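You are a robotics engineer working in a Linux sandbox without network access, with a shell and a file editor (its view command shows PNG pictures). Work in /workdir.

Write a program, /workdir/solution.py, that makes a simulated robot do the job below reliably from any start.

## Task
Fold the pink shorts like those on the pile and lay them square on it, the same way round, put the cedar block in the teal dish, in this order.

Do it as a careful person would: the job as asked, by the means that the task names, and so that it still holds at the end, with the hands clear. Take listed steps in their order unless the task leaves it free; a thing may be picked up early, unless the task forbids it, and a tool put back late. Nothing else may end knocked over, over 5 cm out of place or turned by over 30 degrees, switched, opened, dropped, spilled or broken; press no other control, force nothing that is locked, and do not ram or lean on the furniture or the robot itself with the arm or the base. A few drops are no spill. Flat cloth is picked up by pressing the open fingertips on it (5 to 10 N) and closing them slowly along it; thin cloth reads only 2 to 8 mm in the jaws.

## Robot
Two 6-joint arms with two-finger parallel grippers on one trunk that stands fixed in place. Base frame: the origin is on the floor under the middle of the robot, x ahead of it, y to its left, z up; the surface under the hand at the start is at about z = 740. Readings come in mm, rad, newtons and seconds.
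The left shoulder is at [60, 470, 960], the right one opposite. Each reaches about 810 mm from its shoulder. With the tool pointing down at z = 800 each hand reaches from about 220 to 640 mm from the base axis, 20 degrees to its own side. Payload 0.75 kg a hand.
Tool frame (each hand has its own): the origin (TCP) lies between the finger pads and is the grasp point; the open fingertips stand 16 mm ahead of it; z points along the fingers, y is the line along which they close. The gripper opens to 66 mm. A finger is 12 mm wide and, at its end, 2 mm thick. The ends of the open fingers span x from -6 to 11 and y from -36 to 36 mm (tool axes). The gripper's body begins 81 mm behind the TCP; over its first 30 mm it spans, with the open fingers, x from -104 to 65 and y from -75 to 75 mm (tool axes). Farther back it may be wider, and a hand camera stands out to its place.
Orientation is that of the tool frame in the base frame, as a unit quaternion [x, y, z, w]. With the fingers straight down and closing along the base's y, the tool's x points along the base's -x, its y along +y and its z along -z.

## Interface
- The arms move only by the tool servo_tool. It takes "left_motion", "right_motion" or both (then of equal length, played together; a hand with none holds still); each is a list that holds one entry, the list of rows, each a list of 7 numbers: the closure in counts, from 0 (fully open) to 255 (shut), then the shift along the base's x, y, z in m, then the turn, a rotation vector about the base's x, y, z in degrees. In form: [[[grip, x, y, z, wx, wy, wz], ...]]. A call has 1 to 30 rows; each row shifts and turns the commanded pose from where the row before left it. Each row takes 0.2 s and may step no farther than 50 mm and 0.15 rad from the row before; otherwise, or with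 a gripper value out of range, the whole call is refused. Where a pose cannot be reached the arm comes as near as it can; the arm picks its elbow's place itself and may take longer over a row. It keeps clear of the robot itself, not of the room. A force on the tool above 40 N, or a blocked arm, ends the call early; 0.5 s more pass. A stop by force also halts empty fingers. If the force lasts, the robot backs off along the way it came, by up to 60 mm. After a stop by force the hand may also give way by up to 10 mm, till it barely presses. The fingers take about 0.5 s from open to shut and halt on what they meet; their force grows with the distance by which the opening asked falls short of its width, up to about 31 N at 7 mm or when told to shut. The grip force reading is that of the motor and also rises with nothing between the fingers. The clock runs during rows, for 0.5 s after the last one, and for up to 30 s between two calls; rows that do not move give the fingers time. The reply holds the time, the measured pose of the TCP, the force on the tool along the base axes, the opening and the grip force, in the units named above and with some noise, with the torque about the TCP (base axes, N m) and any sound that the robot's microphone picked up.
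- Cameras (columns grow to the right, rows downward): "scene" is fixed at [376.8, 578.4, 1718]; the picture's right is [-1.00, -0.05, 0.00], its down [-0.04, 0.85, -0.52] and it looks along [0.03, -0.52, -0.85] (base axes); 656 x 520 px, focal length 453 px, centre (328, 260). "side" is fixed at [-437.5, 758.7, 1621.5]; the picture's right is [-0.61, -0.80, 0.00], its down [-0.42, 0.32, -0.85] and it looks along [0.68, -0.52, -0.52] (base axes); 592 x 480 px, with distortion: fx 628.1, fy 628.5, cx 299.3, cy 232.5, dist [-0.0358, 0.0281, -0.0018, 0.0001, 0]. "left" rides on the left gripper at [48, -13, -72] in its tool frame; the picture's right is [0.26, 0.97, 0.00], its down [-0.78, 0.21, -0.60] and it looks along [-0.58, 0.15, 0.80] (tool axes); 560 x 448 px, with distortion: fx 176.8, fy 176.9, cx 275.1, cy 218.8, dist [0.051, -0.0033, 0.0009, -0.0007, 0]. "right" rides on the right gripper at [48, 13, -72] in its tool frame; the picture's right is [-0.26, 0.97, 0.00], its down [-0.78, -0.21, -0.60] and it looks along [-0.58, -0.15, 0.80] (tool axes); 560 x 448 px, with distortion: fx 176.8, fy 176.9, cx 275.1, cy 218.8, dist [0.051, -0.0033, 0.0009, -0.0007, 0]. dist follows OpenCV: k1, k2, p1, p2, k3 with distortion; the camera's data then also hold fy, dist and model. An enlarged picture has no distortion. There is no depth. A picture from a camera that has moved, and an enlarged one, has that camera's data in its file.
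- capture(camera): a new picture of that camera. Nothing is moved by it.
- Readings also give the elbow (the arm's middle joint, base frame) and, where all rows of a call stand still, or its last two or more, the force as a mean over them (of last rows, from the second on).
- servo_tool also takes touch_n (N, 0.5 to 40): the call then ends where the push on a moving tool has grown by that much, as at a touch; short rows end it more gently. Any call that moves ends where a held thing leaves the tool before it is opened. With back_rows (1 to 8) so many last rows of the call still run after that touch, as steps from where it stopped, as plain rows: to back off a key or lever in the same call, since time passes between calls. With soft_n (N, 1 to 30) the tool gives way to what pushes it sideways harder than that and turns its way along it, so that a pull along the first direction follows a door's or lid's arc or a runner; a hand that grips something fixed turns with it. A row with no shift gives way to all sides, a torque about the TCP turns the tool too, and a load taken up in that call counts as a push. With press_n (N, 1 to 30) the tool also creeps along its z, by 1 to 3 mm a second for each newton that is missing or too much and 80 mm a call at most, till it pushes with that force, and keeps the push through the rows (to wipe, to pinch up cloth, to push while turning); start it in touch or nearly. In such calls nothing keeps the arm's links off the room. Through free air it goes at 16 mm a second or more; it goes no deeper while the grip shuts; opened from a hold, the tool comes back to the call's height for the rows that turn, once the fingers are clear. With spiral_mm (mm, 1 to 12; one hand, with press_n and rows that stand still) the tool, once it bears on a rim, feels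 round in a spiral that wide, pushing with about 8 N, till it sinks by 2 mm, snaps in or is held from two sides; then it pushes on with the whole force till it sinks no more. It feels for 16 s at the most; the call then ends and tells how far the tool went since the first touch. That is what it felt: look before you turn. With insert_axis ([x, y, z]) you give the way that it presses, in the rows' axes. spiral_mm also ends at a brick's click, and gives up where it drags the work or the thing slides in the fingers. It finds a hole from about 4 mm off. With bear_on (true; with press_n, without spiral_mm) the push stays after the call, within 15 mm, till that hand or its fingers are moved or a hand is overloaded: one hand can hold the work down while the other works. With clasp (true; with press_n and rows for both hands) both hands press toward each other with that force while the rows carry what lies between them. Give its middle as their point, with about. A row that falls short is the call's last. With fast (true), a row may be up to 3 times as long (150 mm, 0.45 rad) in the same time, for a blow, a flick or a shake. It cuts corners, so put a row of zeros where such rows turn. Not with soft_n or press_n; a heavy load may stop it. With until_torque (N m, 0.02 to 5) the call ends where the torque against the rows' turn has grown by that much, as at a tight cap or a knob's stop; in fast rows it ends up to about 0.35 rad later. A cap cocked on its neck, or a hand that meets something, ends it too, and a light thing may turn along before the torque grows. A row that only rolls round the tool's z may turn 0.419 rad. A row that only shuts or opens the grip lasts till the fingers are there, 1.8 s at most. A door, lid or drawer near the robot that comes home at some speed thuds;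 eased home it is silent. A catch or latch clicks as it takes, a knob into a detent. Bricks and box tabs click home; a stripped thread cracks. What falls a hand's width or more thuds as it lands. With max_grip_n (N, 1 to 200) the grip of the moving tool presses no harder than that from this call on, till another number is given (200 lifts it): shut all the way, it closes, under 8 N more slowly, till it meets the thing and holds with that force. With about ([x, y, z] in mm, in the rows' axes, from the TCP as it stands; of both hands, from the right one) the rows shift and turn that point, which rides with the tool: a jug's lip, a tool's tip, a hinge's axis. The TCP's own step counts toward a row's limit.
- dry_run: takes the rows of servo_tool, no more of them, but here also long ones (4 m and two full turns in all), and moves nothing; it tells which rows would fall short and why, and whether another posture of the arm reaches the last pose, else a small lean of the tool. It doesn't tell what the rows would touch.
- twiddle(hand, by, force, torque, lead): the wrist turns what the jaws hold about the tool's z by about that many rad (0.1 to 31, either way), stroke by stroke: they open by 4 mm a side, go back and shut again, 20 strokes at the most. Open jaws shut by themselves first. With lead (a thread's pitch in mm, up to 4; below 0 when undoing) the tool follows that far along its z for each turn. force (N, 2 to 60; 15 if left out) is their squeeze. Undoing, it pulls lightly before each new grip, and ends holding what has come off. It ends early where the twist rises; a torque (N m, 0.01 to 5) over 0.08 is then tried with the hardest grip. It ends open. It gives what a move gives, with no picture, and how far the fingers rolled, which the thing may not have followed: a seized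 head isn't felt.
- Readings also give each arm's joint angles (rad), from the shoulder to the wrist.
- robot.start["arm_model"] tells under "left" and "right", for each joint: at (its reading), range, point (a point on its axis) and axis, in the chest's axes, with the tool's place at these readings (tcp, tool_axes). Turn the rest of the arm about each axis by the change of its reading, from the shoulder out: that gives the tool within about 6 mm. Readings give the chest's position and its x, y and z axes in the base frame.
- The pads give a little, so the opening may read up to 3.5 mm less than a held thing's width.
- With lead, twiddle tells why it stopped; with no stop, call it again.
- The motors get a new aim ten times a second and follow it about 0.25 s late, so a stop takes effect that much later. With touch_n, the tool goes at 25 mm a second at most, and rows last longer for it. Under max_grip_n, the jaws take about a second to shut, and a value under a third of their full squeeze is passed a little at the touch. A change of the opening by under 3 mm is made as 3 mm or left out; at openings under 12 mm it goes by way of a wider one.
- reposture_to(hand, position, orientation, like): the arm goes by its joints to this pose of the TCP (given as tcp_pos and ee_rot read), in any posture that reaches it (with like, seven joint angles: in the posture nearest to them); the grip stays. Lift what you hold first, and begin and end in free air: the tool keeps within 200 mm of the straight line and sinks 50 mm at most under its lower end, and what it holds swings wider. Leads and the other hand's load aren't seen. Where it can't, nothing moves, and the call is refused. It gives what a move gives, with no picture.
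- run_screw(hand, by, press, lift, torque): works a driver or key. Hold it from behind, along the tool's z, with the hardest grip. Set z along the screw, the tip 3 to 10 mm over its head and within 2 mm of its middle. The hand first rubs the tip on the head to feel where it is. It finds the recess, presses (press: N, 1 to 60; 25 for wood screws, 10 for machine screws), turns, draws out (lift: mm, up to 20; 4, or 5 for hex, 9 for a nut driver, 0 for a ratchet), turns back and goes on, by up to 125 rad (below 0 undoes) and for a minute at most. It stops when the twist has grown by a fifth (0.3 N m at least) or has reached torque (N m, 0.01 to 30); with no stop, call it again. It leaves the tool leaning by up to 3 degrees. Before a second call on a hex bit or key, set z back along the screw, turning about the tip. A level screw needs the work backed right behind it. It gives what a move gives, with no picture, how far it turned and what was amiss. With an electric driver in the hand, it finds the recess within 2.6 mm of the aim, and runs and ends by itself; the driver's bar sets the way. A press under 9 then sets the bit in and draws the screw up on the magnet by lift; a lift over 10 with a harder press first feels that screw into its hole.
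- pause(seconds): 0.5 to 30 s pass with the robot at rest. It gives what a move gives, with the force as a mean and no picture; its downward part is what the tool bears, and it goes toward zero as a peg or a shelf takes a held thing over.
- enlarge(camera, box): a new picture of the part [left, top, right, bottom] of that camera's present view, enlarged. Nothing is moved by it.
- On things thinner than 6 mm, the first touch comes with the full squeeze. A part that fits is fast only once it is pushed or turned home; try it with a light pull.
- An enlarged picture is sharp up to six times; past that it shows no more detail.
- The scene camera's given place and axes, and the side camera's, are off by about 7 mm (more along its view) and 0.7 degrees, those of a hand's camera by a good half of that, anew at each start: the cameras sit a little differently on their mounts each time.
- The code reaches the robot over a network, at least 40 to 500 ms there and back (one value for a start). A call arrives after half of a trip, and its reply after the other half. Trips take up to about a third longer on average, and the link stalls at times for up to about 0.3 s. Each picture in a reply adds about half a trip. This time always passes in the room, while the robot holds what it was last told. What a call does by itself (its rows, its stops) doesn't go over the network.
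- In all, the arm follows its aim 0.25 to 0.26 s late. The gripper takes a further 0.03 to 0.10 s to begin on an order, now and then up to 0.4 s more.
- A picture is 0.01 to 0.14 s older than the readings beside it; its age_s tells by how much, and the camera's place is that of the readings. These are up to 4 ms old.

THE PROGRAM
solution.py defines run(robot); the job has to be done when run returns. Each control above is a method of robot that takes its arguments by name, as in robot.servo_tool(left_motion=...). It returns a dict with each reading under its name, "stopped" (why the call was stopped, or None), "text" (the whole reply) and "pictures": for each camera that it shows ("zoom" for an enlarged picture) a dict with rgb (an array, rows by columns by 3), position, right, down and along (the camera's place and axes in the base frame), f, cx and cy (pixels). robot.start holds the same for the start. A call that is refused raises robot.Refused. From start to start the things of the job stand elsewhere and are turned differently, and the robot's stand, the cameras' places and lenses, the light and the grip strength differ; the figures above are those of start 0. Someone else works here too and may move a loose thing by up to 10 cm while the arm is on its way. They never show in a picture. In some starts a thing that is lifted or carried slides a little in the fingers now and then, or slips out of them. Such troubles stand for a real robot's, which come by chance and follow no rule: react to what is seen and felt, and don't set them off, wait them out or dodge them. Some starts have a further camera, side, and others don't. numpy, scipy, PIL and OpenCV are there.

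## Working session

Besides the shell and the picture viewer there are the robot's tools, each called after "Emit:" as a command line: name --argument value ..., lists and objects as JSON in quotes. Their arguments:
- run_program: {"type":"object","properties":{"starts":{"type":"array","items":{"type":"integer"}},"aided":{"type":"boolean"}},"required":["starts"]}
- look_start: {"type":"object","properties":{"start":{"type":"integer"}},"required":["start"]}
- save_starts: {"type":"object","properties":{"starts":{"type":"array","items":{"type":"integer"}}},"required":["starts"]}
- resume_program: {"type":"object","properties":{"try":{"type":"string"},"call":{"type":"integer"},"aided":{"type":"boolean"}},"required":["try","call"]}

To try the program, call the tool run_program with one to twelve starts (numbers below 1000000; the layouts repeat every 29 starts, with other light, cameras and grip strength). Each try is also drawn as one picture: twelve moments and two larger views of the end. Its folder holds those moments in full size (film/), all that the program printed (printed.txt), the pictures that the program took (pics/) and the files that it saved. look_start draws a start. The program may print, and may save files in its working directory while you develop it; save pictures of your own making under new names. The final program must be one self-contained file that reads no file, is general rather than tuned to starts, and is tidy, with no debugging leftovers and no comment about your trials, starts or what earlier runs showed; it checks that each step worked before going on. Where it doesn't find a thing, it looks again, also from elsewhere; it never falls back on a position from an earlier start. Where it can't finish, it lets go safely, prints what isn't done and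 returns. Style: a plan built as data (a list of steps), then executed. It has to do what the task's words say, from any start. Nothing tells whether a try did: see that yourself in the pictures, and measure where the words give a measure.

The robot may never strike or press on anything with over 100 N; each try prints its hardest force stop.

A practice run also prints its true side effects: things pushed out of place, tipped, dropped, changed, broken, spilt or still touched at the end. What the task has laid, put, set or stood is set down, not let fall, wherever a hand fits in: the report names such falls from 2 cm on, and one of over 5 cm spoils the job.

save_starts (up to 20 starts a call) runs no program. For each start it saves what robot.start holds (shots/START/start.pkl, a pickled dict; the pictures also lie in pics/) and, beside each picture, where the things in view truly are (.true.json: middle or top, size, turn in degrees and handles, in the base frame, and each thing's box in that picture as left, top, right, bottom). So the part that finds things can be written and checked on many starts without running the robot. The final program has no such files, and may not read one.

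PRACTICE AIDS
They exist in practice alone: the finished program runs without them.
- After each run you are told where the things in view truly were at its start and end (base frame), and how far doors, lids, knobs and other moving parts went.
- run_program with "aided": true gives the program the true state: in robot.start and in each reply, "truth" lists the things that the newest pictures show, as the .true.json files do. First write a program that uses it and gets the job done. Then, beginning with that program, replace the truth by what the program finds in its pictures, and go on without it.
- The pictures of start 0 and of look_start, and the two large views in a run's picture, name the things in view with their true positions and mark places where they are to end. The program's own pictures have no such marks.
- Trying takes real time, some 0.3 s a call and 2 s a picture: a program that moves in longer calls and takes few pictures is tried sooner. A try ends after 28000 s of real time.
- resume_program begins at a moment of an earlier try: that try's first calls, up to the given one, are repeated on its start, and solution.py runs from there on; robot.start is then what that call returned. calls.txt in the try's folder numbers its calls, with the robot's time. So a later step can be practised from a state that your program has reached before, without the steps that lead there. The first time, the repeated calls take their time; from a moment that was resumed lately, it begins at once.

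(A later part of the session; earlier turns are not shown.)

```bash
cd /workdir/dev && sed -n 1,300p p3.py
```

```text
# ---------------------------------------------------------------- the job

class Failed(Exception):
    """A step that cannot be made good."""


CLOTH = TABLE + 2
NEAR_PINCH, FAR_PINCH = 62 - LENGTH, -48.0      # where the middle line is taken, in the shorts' frame
CROSS = 26 - PILE_SIZE[0]                       # where the cross line is taken
PART_STROKE, RIDGE = 36.0, 44.0                 # the first stroke there, and the length of cloth that the pinch gathers
FOLD_BEYOND_HANDS = 46.0                        # how far the cross fold reaches past the hands that lay it down
LONGEST_PUSH, PILE_GYRATION = 190.0, 150.0
RELAY = (410.0, 0.0)                            # where the block passes from the right hand to the left one
HOME = {LEFT: (np.array([340.0, 420.0, 1020.0]), attitude(), OPEN),
        RIGHT: (np.array([340.0, -420.0, 1020.0]), attitude(), OPEN)}
OUT_OF_VIEW = {LEFT: (np.array([215.0, 600.0, 910.0]), attitude(), OPEN),
               RIGHT: (np.array([215.0, -680.0, 910.0]), attitude(), OPEN)}


def inward(tip, yaw):
    """The upright attitude, leaning away from the robot's trunk as far as it takes to clear it."""
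    return attitude(yaw, -np.clip((300 - tip[0]) / 3.5, 0, 18))


class Job:
    """Each step returns whether it has worked."""

    def __init__(self, robot):
        self.arms = Arms(robot)
        self.eyes = Eyes(robot, self.arms)
        self.viewpoint = np.array([330.0, 210.0, 1060.0])
        self.shorts = self.work_place = self.line = self.spots = self.span = self.drawn_in = None
        self.fold_edge = self.holds = None
        self.least_hold = 4.2
        self.pile = self.pile_home = self.dish = self.held_at = None
        self.pile_shape = PILE

    def overlook(self):
        self.arms.move({LEFT: (self.viewpoint, attitude(), OPEN), RIGHT: (self.viewpoint * [1, -1, 1], attitude(), OPEN)})

    def change_viewpoint(self):
        self.viewpoint = self.viewpoint + [25, 0, -20]

    def survey(self):
        self.overlook()
        self.shorts = self.eyes.calibrate(SHORTS)
        if self.shorts is None:
            return False
        self.dish = self.look_for(DISH, LEFT, here=True)
        self.work_place = Frame(0.75 * Frame(*self.shorts[:3]).at(NEAR_PINCH, 0)[0] + 49, 44, 6)
        return True

    # ---- folding the shorts in half

    def slide(self, frames, u, aparts):
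        """Bear on both halves of the flat shorts, u along them, and lead the hands from frame to frame."""
        arms = self.arms
        way = [{hand: (frame.at(u, v, CLOTH), inward(frame.at(u, abs(v)), frame.yaw))
                for hand, v in ((LEFT, left), (RIGHT, -right))} for frame, (left, right) in zip(frames, aparts)]
        arms.move({hand: (tip + 110 * UP, tool, OPEN) for hand, (tip, tool) in way[0].items()})
        slid = arms.press(way[0], depth=9)
        if slid:
            extra = {hand: arms.aim(hand)[0] - way[0][hand][0] for hand in HANDS}
            slid = arms.move({hand: (tip + extra[hand], tool) for hand, (tip, tool) in way[1].items()}, step=14)
        arms.move(arms.shifted(HANDS, [10, 0, 50]))
        return slid

    def see_flat(self):
        self.overlook()
        self.shorts = self.eyes.sight(SHORTS, HANDS, least=0.35)
        if self.shorts is None:
            raise Failed("the flat shorts are not to be seen")
        shorts = Frame(*self.shorts[:3])
        return Frame(*shorts.at(NEAR_PINCH, 0)[:2], shorts.yaw)

    def centre_shorts(self):
        """Slide the shorts to where both hands reach their middle line."""
        shorts, goal = Frame(*self.shorts[:3]), self.work_place
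        self.slide([Frame(*shorts.at(NEAR_PINCH, 0)[:2], shorts.yaw), goal], 180, [(180, 180), (184, 184)])
        now = self.see_flat()
        return abs(now.x - goal.x) < 35 and abs(now.y - goal.y) < 32 and abs(now.yaw - goal.yaw) < 8

    def join_legs(self):
        """Slide the legs inward till their inner edges meet."""
        shorts = Frame(*self.shorts[:3])
        near = Frame(*shorts.at(NEAR_PINCH, 0)[:2], shorts.yaw)
        gaps = np.array([side * pink_extent(self.eyes.pictures, near, np.arange(-10, 11, 5), side * np.arange(130, -20, -1.5), TABLE + 4)
                         for side in (1, -1)])
        note("n:", f"gaps {gaps};")
        return self.slide([near, near], 26, [gaps + 128, (110, 110)])

    @staticmethod
    def middle_spots(near, far):
        """The hands on the middle line. The right one is canted, so that the left leg cannot slip under its finger."""
        line = Frame(near[0], near[1], heading(far - near))
        near_tool = turn(2.5, line.u) * inward(near, line.yaw)
        far_tool = within_reach(LEFT, far - 12 * UP, attitude(line.yaw), line.v, UP, ratio=1.7, limits=(46, 18))
        return {RIGHT: (near, within_reach(RIGHT, near, near_tool, line.v, line.u, limits=(8, 3))), LEFT: (far, far_tool)}

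    @staticmethod
    def leg_edges(pictures, line):
        return np.array([side * pink_extent(pictures, line, np.arange(-15, 80, 5), side * np.arange(120, 370, 2), TABLE + 6)
                         for side in (1, -1)])

    def take_middle(self):
        """Pinch the middle line at both ends, and raise the near end to see that both legs come with it."""
        arms, shorts = self.arms, Frame(*self.shorts[:3])
        spots = self.middle_spots(shorts.at(NEAR_PINCH, 0, CLOTH), shorts.at(FAR_PINCH, 0, CLOTH))
        arms.move({LEFT: (spots[LEFT][0] + [-70, 60, 150], spots[LEFT][1]),
                   RIGHT: (spots[RIGHT][0] + [15, -25, 130], spots[RIGHT][1])})
        pose = self.eyes.sight(JOINED, HANDS)
        if pose is None:
            raise Failed("the shorts are not to be seen with their legs together")
        seam = JOINED.place(pose, [(u, 0, 2) for u in np.arange(FAR_PINCH, -150, -3)])
        far = seam[np.argmax(np.linalg.norm((seam - SHOULDER[LEFT])[:, :2], axis=1) < 702)]
        near = JOINED.place(pose, (NEAR_PINCH, 0, 2))
        line = Frame(near[0], near[1], heading(far - near))
        near = line.at(max(0, 228 - near[0]), find_slit(self.eyes.pictures[1], line) or 0.0, CLOTH)
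        self.line = line = Frame(near[0], near[1], line.yaw)
        edges = self.leg_edges(self.eyes.pictures, line)
        self.spots = self.middle_spots(near - 3 * line.v, far - 3 * line.v)
        if not arms.pinch(self.spots, depth=12):
            raise Failed("the middle line of the shorts is out of reach")
        self.span = np.linalg.norm(arms.tip(LEFT) - arms.tip(RIGHT)) + 2
        arms.move(self.carry(at_height(near + [20, 0, 0], 895), at_height(far, 785)), step=25)
        self.drawn_in = edges - self.leg_edges(self.eyes.look(HANDS), line)
        note("n:", f"retreat {self.drawn_in};")
        note("snap", "test")
        return self.drawn_in.min() >= max(20, 0.35 * self.drawn_in.max()) and arms.holding(HANDS)

    def spread_legs(self):
        """Lay down what was pinched, stroke each leg that came up smooth from its inner edge, and slide the legs apart."""
        arms, line = self.arms, self.line
        drawn_in = np.clip(self.drawn_in, 0, 110)
        aside = (drawn_in[1] - drawn_in[0]) / 2
        (near, near_tool), (far, far_tool) = self.spots[RIGHT], self.spots[LEFT]
        arms.move({LEFT: (far - 8 * UP, far_tool)}, step=25)
        arms.grip([LEFT], OPEN)
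        arms.move(arms.lifted([LEFT], 100 * UP), {LEFT: HOME[LEFT]})
        near = near + aside * line.v
        arms.move({RIGHT: (near, within_reach(RIGHT, near, near_tool, line.u, line.v))}, step=25)
        arms.grip([RIGHT], OPEN)
        arms.move(arms.lifted([RIGHT], 110 * UP))
        for side, slack in zip((1, -1), drawn_in):
            if slack > 30:
                self.slide([line, line], 15, [(outer, 18 - side * aside)[::side] for outer in (225 - slack, 245)])
        self.slide([line, self.work_place], 26, [(125, 125), 170 + np.maximum([-aside, aside], 0)])
        note("snap", "spread")
        self.see_flat()

    def carry(self, near, far, left_roll=0.0, right_roll=0.0, left_pitch=0.0):
        """The waypoint that holds the middle line taut from near toward far."""
        near, far = np.array(near, float), np.array(far, float)
        far = near + self.span * (far - near) / np.linalg.norm(far - near)
        now = Frame(0, 0, heading(far - near))
        turns = {LEFT: turn(-left_roll, now.u) * turn(left_pitch, now.v), RIGHT: turn(-right_roll, now.u)}
        return {hand: (tip, within_reach(hand, tip, turns[hand] * turn(now.yaw - self.line.yaw) * self.spots[hand][1], now.u, now.v))
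                for hand, tip in ((LEFT, far), (RIGHT, near))}

    def halve(self):
        """Lift till the halves hang together, lay them down sideways and stroke the pinched ridge flat."""
        arms, carry = self.arms, self.carry
        near, far = (self.spots[hand][0] for hand in (RIGHT, LEFT))
        start = np.array([(255, -200, 1003), (565, -85, 940)], float)
        left = min(205, self.dish[1] - 125)
        end = np.array([(255, min(178, left - 20), TABLE + 14), (620, left, TABLE + 14)], float)
        arms.move(carry(at_height(near + [20, 0, 0], 920), at_height(far, 880)),
                  carry(at_height(near + [25, 0, 0], 1045), at_height(far, 975), 22),
                  carry(*(start + [0, 0, 35]), 45, 20), step=35)
        note("snap", "hang")
        if not arms.holding(HANDS):
            raise Failed("the shorts slipped from the fingers")
        arms.move(*(carry(*(start + share * (end - start)), *turns) for share, *turns in
                    ((0, 45, 20, 0), (0.3, 38, 20, 11), (0.6, 28, 15, 20), (0.85, 22, 0, 22), (1, 20, 0, 22))), step=44)
        arms.grip(HANDS, 22.0)
        arms.move(carry(*(end + [[0, 45, 2], [0, 32, 6]]), 20, 0, 22), step=20)
        arms.move(arms.lifted(HANDS, [0, -15, 110]))
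        return True

    def see_halved(self):
        """Find the halved shorts: with the fixed cameras, as their raised edges mislead the near ones of the hands."""
        if not self.arms.move(HOME, OUT_OF_VIEW):
            return False
        self.shorts = self.eyes.sight(HALVED, [], least=0.4)
        self.arms.move(HOME)
        if self.shorts is None:
            self.overlook()
            self.shorts = self.eyes.sight(HALVED, HANDS)
        return self.shorts is not None

    # ---- sliding the pile

    def see_pile(self, near):
        """Look down on the pile; once the shorts lie on it, they show where it is."""
        for aside in ([-10, 0], [50, 60], [20, -80]):
            self.arms.move({RIGHT: (np.array([*np.add([near.x, near.y], aside), 1080.0]), attitude(), OPEN)})
            pose = self.eyes.sight(self.pile_shape, [RIGHT], least=0.4)
            if pose is not None:
                self.pile = Frame(*pose)
                return
        raise Failed("the pile is not to be seen")

    def push(self, end, contact, outward):
        """Push the pile to the frame end with the shut fingers, low on the place contact of the side that faces outward."""
        arms, pile = self.arms, self.pile
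        normal = turn(outward).apply([1.0, 0.0, 0.0])[:2]

        def point(share, clear, height):
            frame = Frame(*(np.array([pile.x, pile.y, pile.yaw]) * (1 - share) + np.array([end.x, end.y, end.yaw]) * share))
            tip = frame.at(*(contact + clear * normal), height)
            tool = attitude(frame.yaw + abs(outward), 12 if outward < 0 else -12)
            tool = turn(np.clip((300 - tip[0]) / 3.5, 0, 18), frame.v) * tool
            return {RIGHT: (tip, within_reach(RIGHT, tip, tool, frame.v, frame.u), 0.0)}

        level = TABLE + 6
        height = level + (6 if outward > 0 else -1)
        going = arms.move(point(0, 46, height + 150), point(0, 42, height + 20), point(0, 28, height), step=40)
        for share, clear in ((0, 18), (1 / 3, -5), (2 / 3, -5), (1, -5)):
            z = arms.tip(RIGHT)[2]
            going = going and z < height + 12
            height = np.clip(height + 0.6 * (level - z), z - 5, level + 15)
            going = going and arms.move(point(share, clear, height), step=20)
        away = turn(end.yaw + outward).apply([1.0, 0.0, 0.0])
        arms.move(arms.lifted([RIGHT], 25 * away + 10 * UP), arms.lifted([RIGHT], 40 * away + 150 * UP))
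        self.see_pile(end)

    def push_aside(self, goal):
        """One push toward goal, on the place of the pile's side that also turns it as needed."""
        pile = self.pile
        way = np.array([goal.x - pile.x, goal.y - pile.y, goal.yaw - pile.yaw])
        way /= np.ceil(abs(way[1]) / LONGEST_PUSH)
        middle = Frame(0, 0, pile.yaw + way[2] / 2)
        ahead, across = middle.local(way)
        ahead, side = np.clip(ahead, *np.array([-0.45, 0.45]) * abs(across)), -np.sign(across)
        end = Frame(*Frame(pile.x, pile.y, middle.yaw).at(ahead, across)[:2], pile.yaw + way[2])
        u = (PILE_GYRATION ** 2 * np.radians(way[2]) + side * 155 * ahead) / across
        u = np.clip(u, max(-85, 250 - pile.at(0, side * 155)[0]), 90 if side > 0 else 40)
        v = 170.0 if side > 0 else -10 + np.interp(u, PILE.corners[[0, -1, -2], 0], PILE.corners[[0, -1, -2], 1])
        note("n:", f"shove {np.round([pile.x, pile.y, pile.yaw], 1)} way {way.round(1)} u {u:.0f};")
        self.push(end, np.array([u, v]), 90 * side)

    def move_pile(self, goal):
        for _ in range(6):
            pile = self.pile
            beside, beyond = abs(goal.y - pile.y), max(0, pile.x - goal.x)
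            if np.hypot(beside, beyond) < 24:
                return True
            if beside > min(beyond, 24):
                self.push_aside(goal)
            else:
                note("n:", f"back {beyond:.0f};")
                self.push(Frame(*pile.at(-beyond, 0)[:2], pile.yaw), np.array([163.0, 12.0]), 0)
        return False

    def fetch_pile(self):
        """Slide the pile to where both hands reach over it."""
        self.see_pile(Frame(360, -460, 0))
        home = self.pile_home = self.pile
        x = min(420, home.x + 0.25 * abs(home.y + 200))
        goal = Frame(x, 0, np.interp(x, [360, 420], [4, 11]))
        clear = goal.local(HALVED.place(self.shorts, HALVED.points))[:, 1].min() - 14 - PILE_SIZE[1] / 2
        goal.y = np.clip(clear / goal.v[1], -250, -200)
        note("goal", [goal.x, goal.y, goal.yaw])
        return self.move_pile(goal)

    def return_pile(self):
        """Slide the pile back, leaving a gap between it and the robot's trunk."""
        home = self.pile_home
        self.move_pile(Frame(max(home.x, min(335, home.x + 14)), home.y, home.yaw))
        return np.hypot(self.pile.x - home.x, self.pile.y - home.y) < 45 and abs(self.pile.yaw - home.yaw) < 25

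    # ---- folding the shorts across, onto the pile

    @staticmethod
    def across(frame, tips, pitch=0.0):
        """The waypoint with both hands on a line across the frame, closing along its u."""
        tilt = turn(-pitch, frame.v)
        return {hand: (tip, within_reach(hand, tip, tilt * tool, frame.v, tilt.apply(frame.u), ratio=1.5)) for hand, tool, tip in
                zip(HANDS, (attitude(frame.yaw - 90, 36), attitude(frame.yaw + 90)), tips)}

    def measure_pile(self):
        """See the pile with the hands in the posture in which they will lay the shorts on it."""
        pile = self.pile
        self.arms.move(self.across(pile, [pile.at(0, 190, 930), pile.at(0, -60, 930)]))
        pose = self.eyes.sight(PILE, HANDS, near=(pile.x, pile.y, 130))
        if pose is not None:
            self.pile = Frame(*pose)
        return pose is not None

    def see_cross_line(self):
        """Find the line on which the halved shorts are to fold, and the two places on it that the hands will hold."""
        if not self.see_halved():
            return False
        shorts = Frame(*self.shorts[:3])
        self.fold_edge = shorts.local(HALVED.place(self.shorts, [(0, 0, 0), (CROSS, -17, 0)]))[:, 1]
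        slant = np.clip((self.fold_edge.max() - 18) / 8, -4, 1)     # swings the hem out to the pile's width
        self.line = Frame(*shorts.at(CROSS, 0)[:2], shorts.yaw + slant)
        self.holds = np.array([self.fold_edge[1] - 54, -240.0])
        return True
```

```bash
cd /workdir/dev && sed -n 300,580p p3.py
```

```text
    def on_cross_line(self, z, pitch=0.0):
        return self.across(self.line, self.line.at(np.zeros(2), self.holds, z), pitch)

    def take_across(self):
        """Pinch the cross line with each hand that is still empty, and raise it to feel that both layers are held."""
        arms, line, spots = self.arms, self.line, self.on_cross_line(CLOTH)
        tip = spots[RIGHT][0]
        spots[RIGHT] = (tip, within_reach(RIGHT, tip, attitude(line.yaw + 90), line.u, line.v, ratio=9))
        empty = [arms.opening[hand] > 0 for hand in HANDS]
        if not arms.pinch({hand: spots[hand] for hand in compress(HANDS, empty)}, depth=10, first=PART_STROKE):
            raise Failed("the cross line of the shorts is out of reach")
        self.holds = np.where(empty, line.local([arms.tip(hand) for hand in HANDS])[:, 1] + [-1.5, 1.5], self.holds)
        arms.move(self.on_cross_line(785), step=25)
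        note("snap", "test2")
        return arms.holding(HANDS, self.least_hold)

    def loosen(self):
        """Lower the cross line again; a hand that holds too little lets go, to pinch farther in."""
        arms = self.arms
        weak = [not arms.holding([hand], self.least_hold) for hand in HANDS]
        arms.move(self.on_cross_line(CLOTH + 2), step=25)
        arms.grip(compress(HANDS, weak), OPEN)
        arms.move(arms.lifted(compress(HANDS, weak), 60 * UP))
        self.holds = self.holds + np.multiply(weak, [-14, 14])
        self.least_hold -= 1.2

    def packet_offset(self, sides, near_edge):
        """The shift along u and v and the turn (rad) by which the folded shorts lie off the pile.

        Their near edge is hidden; near_edge tells how far it lies off at the places sides, where the hands hold it.
        """
        pile, scene = self.pile, self.eyes.look(())[:1]

        def edge(frame, u, v, height):
            strip, z = u + np.arange(-15, 16, 5), PILE_TOP + height
            end = pink_extent(scene, frame, strip, np.sign(v) * np.arange(220.0), z)
            return end - v if evidence(scene, frame.at(strip, end + 7 * np.sign(v), z), "pink").mean() < -0.5 else np.nan

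        left_height = 4 if pile.local(scene[0].place)[1] > 0 else 24
        rows = [(0, 0.5, -60, 0)] + [(1, 0, -v, off) for v, off in zip(sides, near_edge)]
        rows += [(0, 1, u, edge(pile, u, 152, left_height)) for u in (0, 40, 85)]
        rows += [(0, 1, u, edge(pile, u, v, 6)) for u, v in ((-20, -149), (25, -153))]
        rows += [(1, 0, -v, edge(Frame(pile.x, pile.y, pile.yaw - 90), -v, 131, 18)) for v in (115, 60, 5)]
        note("n:", f"off {np.nan_to_num(np.array(rows)[1:, 3], nan=99).astype(int)}")
        rows = np.array([row for row in rows if np.isfinite(row[3])])
        return least_squares(lambda guess: rows[:, :3] @ guess - rows[:, 3], np.zeros(3), loss="soft_l1", f_scale=10).x

    def lay_on_pile(self):
        """Lift till both ends hang, draw them over the pile from its far edge, let go, and pat the fold flat."""
        arms, pile = self.arms, self.pile
        sides = self.holds + (PILE_SIZE[1] - self.fold_edge.max()) / 2 + 2
        hang, last = 17 - CROSS - RIDGE, FOLD_BEYOND_HANDS - PILE_SIZE[0] / 2
        pulled, aside = np.array([-12.0, -28.0]), 0.0

        def over(ahead, height, pitch, left_higher=0.0, opening=0.0):
            tips = pile.at(last + ahead - pulled, sides + aside, PILE_TOP + height)
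            return {hand: (*point, opening) for hand, point in self.across(pile, tips + np.outer([left_higher, 0], UP), pitch).items()}

        def way_left():
            return pile.local([arms.tip(hand) for hand in HANDS])[:, 0] - last

        arms.move(self.on_cross_line(800), self.on_cross_line(1090 - RIDGE, 25), step=35)
        arms.move(over(201, hang + 55, 45), over(226, hang + 20, 45), step=35)
        note("snap", "hang2")
        if not arms.holding(HANDS):
            raise Failed("the shorts slipped from the fingers")
        arms.move(over(221, hang - 20, 45), over(113, hang / 2, 36), over(20, 34, 15), over(0, 22, 10), step=30)
        for _ in range(7):
            ahead, left, angle = self.packet_offset(sides, way_left())
            note("n:", f"o {ahead:.0f} {left:.0f} {np.degrees(angle):.1f};")
            lacks = np.clip(np.minimum(ahead - angle * sides, way_left() + 18), 0, 14)
            if lacks.max() < 3:
                break
            pulled = pulled + lacks
            aside = np.clip(aside - 0.6 * (left - 105 * angle), -14, 14)
            arms.move(over(0, 22, 10), step=12)
        note("n:", f"pulled {pulled.round()} left {way_left().round()} aside {aside:.0f};")
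        note("snap", "laid2")
        pulled = -way_left()
        arms.move(over(0, 22, 10), over(0, 22, 10, 0, 20))
        arms.move(over(-14, 26, 7, 12, OPEN), over(-22, 46, 2, 20, OPEN), over(-40, 70, -2, 20, OPEN), step=10)
        arms.move(over(-52, 52, -6, 14, OPEN), over(-52, 15, -6, 0, OPEN), step=20)
        arms.move({**arms.lifted([LEFT], [0, 20, 100]), **arms.lifted([RIGHT], 100 * UP)})
        return True

    def see_packet(self):
        """Trace the outline of the folded shorts: it tells how they lie, and from now on where the pile is."""
        pile = self.pile
        self.arms.move({LEFT: HOME[LEFT], RIGHT: (np.array([pile.x - 45, pile.y + 10, 1100.0]), attitude(4, -3), OPEN)})
        note("snap", "end")
        pictures, top = self.eyes.look([RIGHT]), PILE_TOP + 14
        rays = [Frame(pile.x, pile.y, angle) for angle in range(360, 0, -6)]
        corners = pile.local([ray.at(0, pink_extent(pictures, ray, np.arange(-4, 5, 2), np.arange(70.0, 270.0), top)) for ray in rays])
        self.pile_shape = Shape("pink", raised(corners, top - TABLE), top - TABLE - 6, PILE.yaws)
        beyond = np.array([corners.max(0), -corners.min(0)]) - PILE_SIZE / 2
        note("n:", f"beyond {beyond.round().ravel()};")
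        if beyond.max() > 15 or beyond.min() < -25:
            print(f"The folded shorts seem to lie up to {np.abs(beyond).max():.0f} mm off the pile's edges.")
        return beyond.min() > -70

    # ---- the block

    def look_for(self, shape, hand, near=None, here=False):
        """Find a small thing with this hand's camera, from above where it was last seen or else from the hand's side."""
        side = np.sign(SHOULDER[hand][1])
        views = [(470, 400 * side, 1020), (430, 150 * side, 1050), (480, 560 * side, 980)]
        first = [self.arms.aim(hand)[0]] if here else [] if near is None else [(min(near[0] - 60, 520), near[1], 960)]
        for view in first + views:
            self.arms.move({hand: reachable(hand, np.array(view, float), attitude())})
            pose = self.eyes.find(shape, self.eyes.look([hand]))
            if pose is not None:
                return pose
        raise Failed(f"the {shape.colour} thing is not to be seen")

    @staticmethod
    def block_grasp(hand, block, least_lean=0.0):
        """The yaw and lean with which this hand can close across the block's width, or None."""
        yaws, leans = np.meshgrid(np.add.outer([0, 180], [0, -8, 8, -15, 15]).ravel(), np.arange(least_lean, max(least_lean, 30) + 1, 3.0))
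        options = sorted((lean + 1.5 * abs((yaw + 90) % 180 - 90), (block[2] + yaw + 180) % 360 - 180, lean)
                         for yaw, lean in zip(yaws.ravel(), leans.ravel()))
        return next(((yaw, lean) for _, yaw, lean in options if abs(yaw - heading(block[:2] - SHOULDER[hand][:2])) < 110 and
                     all(room(hand, at_height(block, z), attitude(yaw, lean).as_matrix()) > 6 for z in (TABLE, TABLE + 70))), None)

    @staticmethod
    def pointing(hand, spot):
        """The yaw and least lean with which this hand reaches out to a spot on the table."""
        yaw = heading(spot[:2] - SHOULDER[hand][:2])
        return yaw, next((lean for lean in range(0, 46, 3) if room(hand, at_height(spot, TABLE + 30), attitude(yaw, lean).as_matrix()) > 8), 45)

    def hover(self, hand, shape, pose, tool, height=110):
        """Bring the hand over a small thing and look again; returns where it is now, or None if it has been moved."""
        tip = at_height(pose, TABLE + height) + 60 * tool.apply(-UP) * [1, 1, 0]
        self.arms.move({hand: (tip, tool)})
        pictures = self.eyes.look([hand])
        seen = self.eyes.find(shape, pictures, near=(*pose[:2], 160))
        if seen is None or np.linalg.norm(seen[:2] - pose[:2]) > 25:
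            return None
        self.eyes.correct_hands(pictures)
        return seen

    def draw_block(self, hand, block):
        """Bear on the block and slide it toward the hand's shoulder."""
        arms = self.arms
        yaw, lean = self.pointing(hand, block)
        arms.grip([hand], OPEN)
        block = self.hover(hand, BLOCK, block, attitude(yaw, lean))
        if block is not None:
            arms.press({hand: (at_height(block, BLOCK.top), attitude(yaw, lean), 8.0)}, depth=7)
            way = np.linalg.norm(block[:2] - SHOULDER[hand][:2]) - 560
            arms.move(arms.shifted([hand], turn(yaw).apply([-np.clip(way, 25, 110), 0, 0])), step=15)
            arms.move(arms.shifted([hand], 90 * UP))

    def take_block(self, hand, block, least_lean):
        """Grip the block; returns the lean of the hand if it holds it, else None."""
        arms = self.arms
        grasp = self.block_grasp(hand, block, least_lean)
        if grasp is None:
            return self.draw_block(hand, block)
        arms.grip([hand], OPEN)
        before, block = block, self.hover(hand, BLOCK, block, attitude(*grasp))
        unchanged = block is not None and abs((block[2] - before[2] + 90) % 180 - 90) < 20
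        grasp = self.block_grasp(hand, block, least_lean) if unchanged else None
        if grasp is None:
            return None
        tool = attitude(*grasp)
        spot = at_height(block, TABLE + 8) + 6 * tool.apply(UP) * [1, 1, 0]
        above = {hand: (spot + 32 * UP, tool)}
        arms.move({hand: (spot + 80 * UP, tool)}, above)
        lower = arms.settle(above)[hand][0] - (32 + 0.5 * (arms.tip(hand)[2] - above[hand][0][2])) * UP
        if arms.move({hand: (lower, tool)}, step=12) and TABLE + 15 < arms.tip(hand)[2] < TABLE + 22:
            arms.move(arms.shifted([hand], -min(arms.tip(hand)[2] - spot[2], 14) * UP), step=12)
        if arms.tip(hand)[2] < TABLE + 18:
            if arms.grip([hand], 0.0, max_grip_n=25) and arms.holding([hand], 16):
                self.held_at = arms.tip(hand)[2] - TABLE
                return grasp[1]
        arms.grip([hand], OPEN)
        arms.move(arms.shifted([hand], 90 * UP))
        return None

    def set_block(self, hand, spot, tool):
        arms = self.arms
        above = {hand: (spot + (self.held_at + 35) * UP + 6 * tool.apply(UP) * [1, 1, 0], tool)}
        if arms.move(above) and arms.holding([hand], 16):
            arms.move({hand: (arms.settle(above)[hand][0] - 37 * UP, tool)}, step=12)
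        if not arms.grip([hand], 54):
            arms.grip([hand], 54)
        arms.move(arms.shifted([hand], 60 * UP - 40 * tool.apply(UP)))

    def deliver_block(self):
        """The right hand brings the block to the middle of the table, the left one takes it on to the dish."""
        arms, block = self.arms, None
        for _ in range(10):
            hand = RIGHT if block is None or block[1] < -130 else LEFT
            arms.move({other: HOME[other] for other in HANDS if other != hand})
            block = self.look_for(BLOCK, hand, block)
            if np.abs(Frame(*self.dish).local(block)).max() < 38:
                return True
            if hand != (RIGHT if block[1] < -130 else LEFT):
                continue
            lean = self.take_block(hand, block, 15.0 if hand == RIGHT else self.pointing(LEFT, self.dish)[1])
            if lean is None:
                continue
            carried = arms.move(arms.shifted([hand], 50 * UP))
            if hand == RIGHT:
                corner = self.pile.at(PILE_SIZE[0] / 2 + 55, PILE_SIZE[1] / 2 + 55, TABLE + 55)
                if carried and block[1] < corner[1]:
                    tool = within_reach(hand, corner, attitude(self.pointing(hand, corner)[0], lean), turn(25).apply([0, 1, 0]), UP)
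                    carried = arms.move({hand: (corner, tool)})
                spot, tool = at_height(RELAY, TABLE), attitude(88, lean)
            else:
                tool = attitude(self.pointing(hand, self.dish)[0], lean)
                dish = self.hover(hand, DISH, self.dish, tool, 60) if carried else self.dish
                self.dish = self.look_for(DISH, hand, self.dish) if dish is None else dish
                yaw, least = self.pointing(hand, self.dish)
                spot, tool = at_height(self.dish, TABLE + 4), attitude(yaw, max(lean, least))
            if carried and arms.holding([hand], 16):
                self.set_block(hand, spot, tool)
                block = spot
            else:
                arms.move(arms.shifted([hand], 60 * UP))
                block = arms.tip(hand)
        return False

    # ---- ending

    def clear_hands(self):
        """Lower what is still held, let go of it, and take the hands away."""
        arms = self.arms
        full = [hand for hand in HANDS if arms.opening[hand] == 0 and arms.holding([hand])]
        if full:
            arms.move({hand: reachable(hand, at_height(arms.aim(hand)[0], TABLE + 12), arms.aim(hand)[1]) for hand in full}, touch_n=25)
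            arms.grip(full, OPEN)
        arms.move({hand: arms.lifted([hand], max(0, 900 - arms.tip(hand)[2]) * UP)[hand] for hand in HANDS})
        return arms.move(HOME)


def run(robot):
    job = Job(robot)
    note("job", job)
    plan = [    # what is to be done, the step that does it and checks it, and what is done before it is tried again
        ("find the shorts and the dish", job.survey, [job.change_viewpoint]),
        ("slide the shorts within reach of both hands", job.centre_shorts, []),
        ("bring the legs together", job.join_legs, [job.see_flat]),
        ("take the shorts by their middle line", job.take_middle, [job.spread_legs, job.join_legs]),
        ("fold the shorts in half", job.halve, []),
        ("find the halved shorts", job.see_halved, [job.arms.untwist]),
        ("slide the pile within reach of both hands", job.fetch_pile, []),
        ("find the cross line of the shorts", job.see_cross_line, []),
        ("measure the pile", job.measure_pile, []),
        ("take the shorts by their cross line", job.take_across, [job.loosen]),
        ("fold the shorts onto the pile", job.lay_on_pile, []),
        ("check the folded shorts", job.see_packet, []),
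        ("slide the pile back to its place", job.return_pile, []),
        ("put the block in the dish", job.deliver_block, []),
    ]
    try:
        while plan:
            _, step, remedies = plan[0]
            note("step", step.__name__)
            for tries_left in (2, 1, 0):
                if step():
                    break
                if not tries_left:
                    raise Failed("three tries did not do it")
                for remedy in remedies:
                    remedy()
            plan.pop(0)
        note("snap", "final")
    except (Failed, robot.Refused) as trouble:
        print(f"Stopped: {trouble}. Not done: " + "; ".join(name for name, _, _ in plan))
        note("snap", "failed")
    job.clear_hands()
```

```bash
cd /workdir/dev && cat mk.sh harness.py lg.sh mock.py res.py; cat ../solution.py; ls ../runs | tail -30
```

```text
#!/bin/bash
# builds a practice solution.py from the parts; $1 = python text that may set SPOIL / NOSIDE per START
cd /workdir; n=$(date +%s); cat dev/p1.py dev/p2.py dev/p3.py > dev/sol.py; mkdir -p dev/built; cp dev/sol.py dev/built/sol$n.py
cat > solution.py <<G
import sys; sys.path[:0]=['/workdir/dev','/workdir/dev/built']
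import harness, sol$n as m
def run(robot):
    START=harness.START; SPOIL=0; NOSIDE=False
    ${1:-pass}
    harness.log('T',SPOIL,NOSIDE)
    w=harness.install(m,robot)
    if NOSIDE: w.start=dict(w.start,pictures={k:v for k,v in w.start['pictures'].items() if k!='side'})
    if SPOIL:
        f=m.Job.middle_spots; n=[0]
        def g(near,far):
            n[0]+=1
            return f(near+[0,SPOIL*(n[0]==2),0],far)
        m.Job.middle_spots=staticmethod(g)
    m.run(w)
G
python3 -c "import sys; sys.path.insert(0,'dev'); import sol"
"""logging only"""
import os,sys,time,pickle,numpy as np,json
START=int(os.getcwd().split('start')[-1].split('_')[0])
LOG=open('log.txt','w'); T0=time.time(); truth={}; ST={}
def log(*a): LOG.write(' '.join(map(str,a))+'\n'); LOG.flush()
def I(a,n=0): return str((np.round(np.array(a,float),n) if n else np.round(np.array(a,float)).astype(int)).tolist()).replace(' ','')
class Wrap:
    def __init__(s,r): s._r=r; s.start=r.start; s.Refused=r.Refused; s.n=0; s.take(r.start)
    def take(s,r):
        for t in r.get('truth') or []: truth.setdefault(t['name'],{}).update(t)
    def __getattr__(s,k):
        f=getattr(s._r,k)
        def call(**kw):
            r=f(**kw); s.n+=1; s.take(r)
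            if k=='servo_tool':
                a=ST['job'].arms; fr=sys._getframe(1)
                while fr.f_code.co_name in('move','grip','<genexpr>'): fr=fr.f_back
                o=[]
                for h in('left','right'):
                    if h+'_motion' in kw:
                        from scipy.spatial.transform import Rotation as R
                        tip=np.array(r[h+'_tcp_pos'])+R.from_quat(r[h+'_ee_rot']).apply([0,0,16])
                        Q=R.from_quat(r[h+'_ee_rot']); o.append(f"{h[0]}{I(tip+a.offset[h])} e{I(tip-a.sent[h][0])} F{I(r[h+'_contact_force'])} w={r[h+'_grip_width']} g={r[h+'_grasp_force']} M{I(r[h+'_torque'],2)} a{I((Q*a.sent[h][1].inv()).as_rotvec(degrees=True),1)} tilt={np.degrees(np.arcsin((a.skew[h]*Q).apply([0,1,0])[2])):.1f}")
                x=' | '.join(l[:200] for l in r['text'].split('\n') if ': [' not in l and not l.startswith(('t:','left_g','right_g','stopped','stops so')))
                log(s.n,f"{fr.f_code.co_name}:{fr.f_lineno} t={r['t']}",*o,('!! '+(r['stopped'] or '')[:80]+x) if r['stopped'] or x else '')
            return r
        return call
def install(m,robot):
    w=Wrap(robot); names={id(v):k for k,v in vars(m).items() if type(v).__name__=='Shape'}
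    def note(kind,*a):
        if kind=='job': ST['job']=a[0]
        elif kind=='find':
            shape,pose,match,share,P=a; e=ST['job'].eyes.errors; n=names.get(id(shape),'PACKET'); t=''
            tn={'PILE':'folded blue shorts','PACKET':'folded blue shorts','BLOCK':'cedar block','DISH':'teal dish'}.get(n)
            if tn and 'centre' in truth.get(tn,{}): t='err'+I([*(pose[:2]-truth[tn]['centre'][:2]),(pose[2]-truth[tn]['yaw']+45)%90-45],1)
            log(' FIND',n,I(pose,1),t,round(float(match),2),round(float(share),2),*[p.camera[0]+I(p.error-e[p.camera],1)+'off'+I(p.error[3:]) for p in P if p.camera in('left','right')])
        elif kind=='snap':
            for c in ('scene',)+(('right',) if a[0] in('end','test','failed','test2','hang2','pressed','shut') else ()): w.capture(camera=c)
            t=truth.get('pink shorts')
            if t:
                log(' SNAP',a[0],w.n,I(t['own_corners']),I(t['neck']),t['top_z'])
                b=truth.get('folded blue shorts')
                if a[0] in('end','hang2','laid2','final') and b:
                    F=m.Frame(*b['centre'][:2],b['yaw']+90); P=np.array(t['own_corners']+[t['neck']]); q=F.local(P)+[139,-158.5]
                    log(' RESULT',a[0],'HR,HL,WL,WR,S',I(np.c_[q,P[:,2]-772]),t['top_z']-772,'C'+I(F.local(np.array(t['corners']))+[139,-158.5]),'pile',I(b['centre'][:2]),b['yaw']+90)
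            pickle.dump((ST['job'].eyes.errors,truth,ST['job'].pile),open('state.pkl','wb')) if 0 else None
            json.dump(dict(errors={k:v.tolist() for k,v in ST['job'].eyes.errors.items()},truth=truth,pile=ST['job'].pile and [ST['job'].pile.x,ST['job'].pile.y,ST['job'].pile.yaw]),open('state.json','w'))
        elif kind=='truth':
            w.capture(camera='scene'); t=truth['pink shorts']; return np.array(t['own_corners']+[t['neck']])
        elif kind=='step':
            log('STEP',a[0],f'W={time.time()-T0:.0f}')
            if a[0]=='centre_shorts':
                j=ST['job']; t=truth.get('pink shorts')
                log(' CAL',I(j.shorts,1),t and I(j.shorts[:2]-t['neck'][:2]),*[k+I(v,1) for k,v in j.eyes.errors.items()],I(list(j.arms.offset.values())))
            if a[0]=='fetch_pile': note('snap','halved')
        else: log(' '+kind,*[I(x,1) if not isinstance(x,str) else x for x in a])
    m.note=note; m.print=lambda *a:(log('PRINT',*a),print(*a))
    return w
# lg.sh RUN START FROM TO [width]
awk "/STEP $3/,/STEP $4/" /workdir/runs/$1_start$2/log.txt | sed -e 's/ M\[[^]]*\]//g' -e 's/ tilt=[^ ]*//g' -e 's/ g=[0-9.]*//g' -e 's/ t=[0-9.]*//' | cut -c1-${5:-220}
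import sys; sys.path.insert(0,'/workdir/dev')
import numpy as np, geo, sol as m
from scipy.spatial.transform import Rotation as R
import os,inspect
src=inspect.getsource(m.room); src=src[:src.index('    return np.min')].replace('def room','def joints')+'    return np.round([span,drop,bend,twist,roll],2).tolist()'
ns=dict(vars(m)); exec(src,ns); joints=ns['joints']
class Robot:
    class Refused(Exception): pass
    def __init__(s,i): s.start=geo.start(i); s.r={k:v for k,v in s.start.items()}; s.t=0
    def capture(s,camera): return s.start
    def servo_tool(s,**kw):
        r=dict(s.r); fr=sys._getframe(1)
        while fr.f_code.co_name in('move','grip','press','pinch'): fr=fr.f_back
        for h in m.HANDS:
            if h+'_motion' in kw:
                p=np.array(r[h+'_tcp_pos']); Q=R.from_quat(r[h+'_ee_rot']); worst=(99,)
                rows=kw[h+'_motion'][0]; assert 1<=len(rows)<=30
                for row in rows:
                    assert np.linalg.norm(row[1:4])<=.05 and np.linalg.norm(row[4:])<=np.degrees(.15),(row,fr.f_lineno)
                    p=p+np.array(row[1:4])*1000; Q=R.from_rotvec(row[4:],degrees=True)*Q
                    g=m.room(h,p+Q.apply([0,0,16]),Q.as_matrix())
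                    if os.environ.get('J')==fr.f_code.co_name+h: print('   ',p.round(),Q.apply([0,0,1]).round(2),joints(h,p+Q.apply([0,0,16]),Q.as_matrix()))
                    if g<worst[0]: worst=(g,p.round().tolist(),Q.apply([0,0,1]).round(2).tolist())
                if worst[0]<0: print('  reach',fr.f_code.co_name,fr.f_lineno,h,round(worst[0]),*worst[1:])
                if V: print(round(worst[0]),fr.f_code.co_name,fr.f_lineno,h,len(rows),p.round(),'z',Q.apply([0,0,1]).round(2),'y',Q.apply([0,1,0]).round(2))
                r[h+'_tcp_pos']=p.tolist(); r[h+'_ee_rot']=Q.as_quat().tolist(); r[h+'_grip_width']=max(66*(1-row[0]/255),getattr(s,'held',5))
        s.t+=len(rows)*.2+.8; s.r=r; return r
V=len(sys.argv)>1 and sys.argv[1]=='v'
for i in map(int,sys.argv[1+V:]):
    T=geo.fulltruth(i); S=T['pink shorts']['neck']; b=T.get('folded blue shorts') or T.get('folded yellow shorts') or dict(centre=[380,S[1]-490],yaw=-90); st={'pile':np.array([*b['centre'][:2],b['yaw']+90])}
    def note(k,*a):
        if k=='job': st['job']=a[0]
    d=T.get('cedar block') or dict(centre=[700,-450],yaw=0); st['block']=np.array([*d['centre'][:2],d['yaw']])
    def find(self,shape,*a,**k):
        j=st['job']
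        if shape is m.SHORTS: return np.array([*j.work_place.at(418,0)[:2],6.])
        if shape is m.JOINED: return np.array([*j.work_place.at(425,0)[:2],5,42,0,0,0.])
        if shape is m.HALVED: return np.array([668,215,0,0,0,0.])
        if shape in (): pass
        if shape is j.pile_shape or shape is m.PILE: return st['pile'] if j.pile is None else np.array([j.pile.x,j.pile.y,j.pile.yaw])
        if shape is m.BLOCK: return st['block'].copy()
        d=T['teal dish']; return np.array([*(d.get('centre') or d['top'])[:2],d['yaw']])
    if 'sb' not in globals(): sb,db,tb=m.Job.set_block,m.Job.draw_block,m.Job.take_block
    def set_block(self,hand,spot,tool): sb(self,hand,spot,tool); st['block']=np.array([*spot[:2],m.heading(-tool.apply([1,0,0]))])
    def draw_block(self,hand,block): db(self,hand,block); st['block'][:2]=self.arms.tip(hand)[:2]; print('  drawn',block.round(),st['block'].round())
    def take_block(self,*a): r.held=36; return tb(self,*a)
    m.Job.set_block,m.Job.draw_block,m.Job.take_block=set_block,draw_block,take_block
    if 'sh' not in globals(): sh=m.Job.see_pile
    def see_pile(self,near):
        if self.pile is not None: self.pile=near
        sh(self,near)
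    m.Job.see_pile=see_pile
    m.note=note; m.Job.packet_offset=lambda *a:np.array([8.,0,0]); m.Eyes.find=find; m.Eyes.calibrate=lambda s,x:np.array([S[0],S[1],0.]); m.Eyes.look=lambda s,h:[None]*2; m.Eyes.correct_hands=lambda s,p:0; m.find_slit=lambda *a:0; cnt=[0]
    def pe(p,f,u,v,z):
        if v[0]==70: return 150.
        if abs(v[0])>abs(v[-1]): return 27*np.sign(v[0])
        cnt[0]+=1; return v[80-20*(cnt[0]>6)*((cnt[0]-1)//2%2)]
    m.pink_extent=pe
    import os; m.T.update(eval(os.environ.get('T','{}'))) if hasattr(m,'T') else 0
    r=Robot(i); m.run(r); print('start',i,'time',round(r.t))
"""res.py RUN: one line per start"""
import sys,glob,re,json,numpy as np
np.set_printoptions(suppress=True,linewidth=220); A=[]
J=lambda a:str(np.round(a).astype(int).tolist()).replace(' ','')
for d in sorted(sum([glob.glob(f'/workdir/runs/{r}_start*') for r in sys.argv[1:]],[]),key=lambda f:int(f.split('start')[1])):
    L=open(d+'/log.txt').read(); s=d.split('start')[1]+': '+' '.join(re.findall(r'retreat (\[[^]]*\])',L))
    for tag in('end','final'):
        m=re.findall(rf'RESULT {tag} \S+ (\S+) (\S+) C(\S+) pile (\S+) (\S+)',L)
        if not m: continue
        R=np.array(json.loads(m[-1][0])); C=np.array(json.loads(m[-1][2])); P=np.vstack([R[:,:2],C]); near=C[np.argsort(C[:,0])[:2]]; near=near[np.argsort(-near[:,1])]
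        out=[P[:,0].max()-278,P[:,1].max(),-P[:,0].min(),-P[:,1].min()-317]
        if tag=='end':
            w=np.array(re.search(r'left \[([^]]*)\] aside',L)[1].split(),float); A.append(np.r_[out,near[:,0],w,R[4,0],R[2:4,0].mean(),R[:2,0].max(),R[4,1],float(m[-1][1])])
            s+=f" out far,left,near,right {J(out)} S{J(R[4,:2])} W{J(R[2:4,0])} H{J(R[np.argmin(R[:2,1])])} near{J(near)} hands{J(w)} top {m[-1][1][:2]} seen "+re.search(r'beyond (\[[^]]*\])',L)[1].replace('. ',',').replace(' ','')+f" pile{m[-1][3]}{m[-1][4]} n{L.count('n: o ')}"; first=out
        elif np.abs(np.subtract(out,first)).max()>3: s+=' final'+J(out)
    s+=' loosen'*L.count('loosen:') [:0] if 0 else ''
    x=[l for l in L.split('\n') if '!!' in l and 'out of reach' not in l]
    print(s,'LOOSEN' if 'loosen:' in L else '',*[re.sub(r' t=.*!!','',l)[:90] for l in x],*re.findall('PRINT Stopped: ([^.]*)',L))
A=np.array(A); print('far left near right | nearL nearR | handL handR | S W H Sv top'); print(A.mean(0).round(1)); print(A.std(0).round(1))
import sys; sys.path[:0]=['/workdir/dev','/workdir/dev/built']
import harness, sol1798313460 as m
def run(robot):
    START=harness.START; SPOIL=0; NOSIDE=False
    SPOIL={39:-22,62:-24,65:34}.get(START,0); NOSIDE=START in (40,45,42,49)
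    harness.log('T',SPOIL,NOSIDE)
    w=harness.install(m,robot)
    if NOSIDE: w.start=dict(w.start,pictures={k:v for k,v in w.start['pictures'].items() if k!='side'})
    if SPOIL:
        f=m.Job.middle_spots; n=[0]
        def g(near,far):
            n[0]+=1
            return f(near+[0,SPOIL*(n[0]==2),0],far)
        m.Job.middle_spots=staticmethod(g)
    m.run(w)
027_start96
027_start99
028_start83
029_start83
030_start83
031_start80
032_start10
032_start101
032_start104
032_start107
032_start111
032_start114
032_start117
032_start21
032_start36
032_start83
032_start93
032_start96
033_start11
033_start16
033_start29
033_start34
033_start38
033_start39
033_start40
033_start42
033_start45
033_start49
033_start62
033_start65
```

```bash
cd /workdir && grep -n "!!" runs/033_start29/log.txt | cut -c1-420 | sed -e 's/ M\[[^]]*\]//g' -e 's/ tilt=[^ ]*//g' -e 's/ g=[0-9.]*//g' | head -20; echo; grep -h "out of reach" runs/03[23]_start*/log.txt | sed -E 's/^[0-9]+ ([a-z_]+):[0-9]+ .*!! /\1 /' | sed -E 's/[0-9.]+/N/g' | cut -c1-200 | sort | uniq -c | sort -rn | head -30
```

```text
81:94 pinch:445 t=123.6 l[417,180,772] e[-5,3,-6] F[-5,3,2] w=35.8 a[0.3,2.3,-0.5] r[395,26,753] e[-4,-5,-21] F[-2,-3,0] w=36.0 a[-0.6,1.3,0.1] !! stopped in row 2 (left hand): the held thing left the tool; the commanded pose i
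110:122 lay_on_pile:885 t=153.1 l[214,-121,834] e[6,0,47] F[2,-2,4] w=65.5 a[0.2,-1.2,0.6] r[208,-254,826] e[2,3,39] F[2,0,6] w=66.0 a[1.1,-0.7,-0.3] !! left hand out of reach, approached as far as the arm can: row 3 (row 3: the arm would meet the robot's body; short by 10.0 mm and 0.0 rad)
111:123 lay_on_pile:885 t=154.0 l[214,-121,834] e[6,0,47] F[2,-2,4] w=65.5 a[0.4,-1.2,0.6] r[209,-254,823] e[3,4,36] F[0,0,4] w=66.0 a[1.0,-0.6,-0.3] !! left hand out of reach, approached as far as the arm can: row 1 (row 1: the arm would meet the robot's body; short by 17.0 mm and 0.0 rad) | right hand out of reach, approached as far as the arm can

     12 lay_on_pile left hand out of reach, approached as far as the arm can: row N (row N: the arm would meet the robot's body; short by N mm and N rad)
      8 draw_block right hand out of reach, approached as far as the arm can: row N (row N: the arm can't take that pose from this posture; short by N mm and N rad)
      4 lay_on_pile left hand out of reach, approached as far as the arm can: row N (row N: the arm would meet the robot's body; short by N mm and N rad) | right hand out of reach, approached as far as the ar
      2 lay_on_pile right hand out of reach, approached as far as the arm can: row N (row N: the arm would meet the robot's body; short by N mm and N rad)
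      1 spread_legs right hand out of reach, approached as far as the arm can: row N (row N: the arm would meet the other arm; short by N mm and N rad)
      1 spread_legs left hand out of reach, approached as far as the arm can: row N (row N: the arm would meet the other arm; short by N mm and N rad)
      1 press stopped in row N (right hand): the force on the tool passed its limit at N N (tright hand out of reach, approached as far as the arm can: row N (row N: joint N at its end (N is at the shoulder);
```

```bash
cd /workdir && ls runs/033_start29 | head; grep -m2 -n "out of reach" runs/033_start29/calls.txt | cut -c1-900; tail -3 runs/033_start29/calls.txt | cut -c1-300
```

```text
calls.txt
film
film.png
log.txt
pics
printed.txt
solution.py
state.json
240 356.4 s capture
241 357.4 s servo_tool
242 358.8 s servo_tool
```

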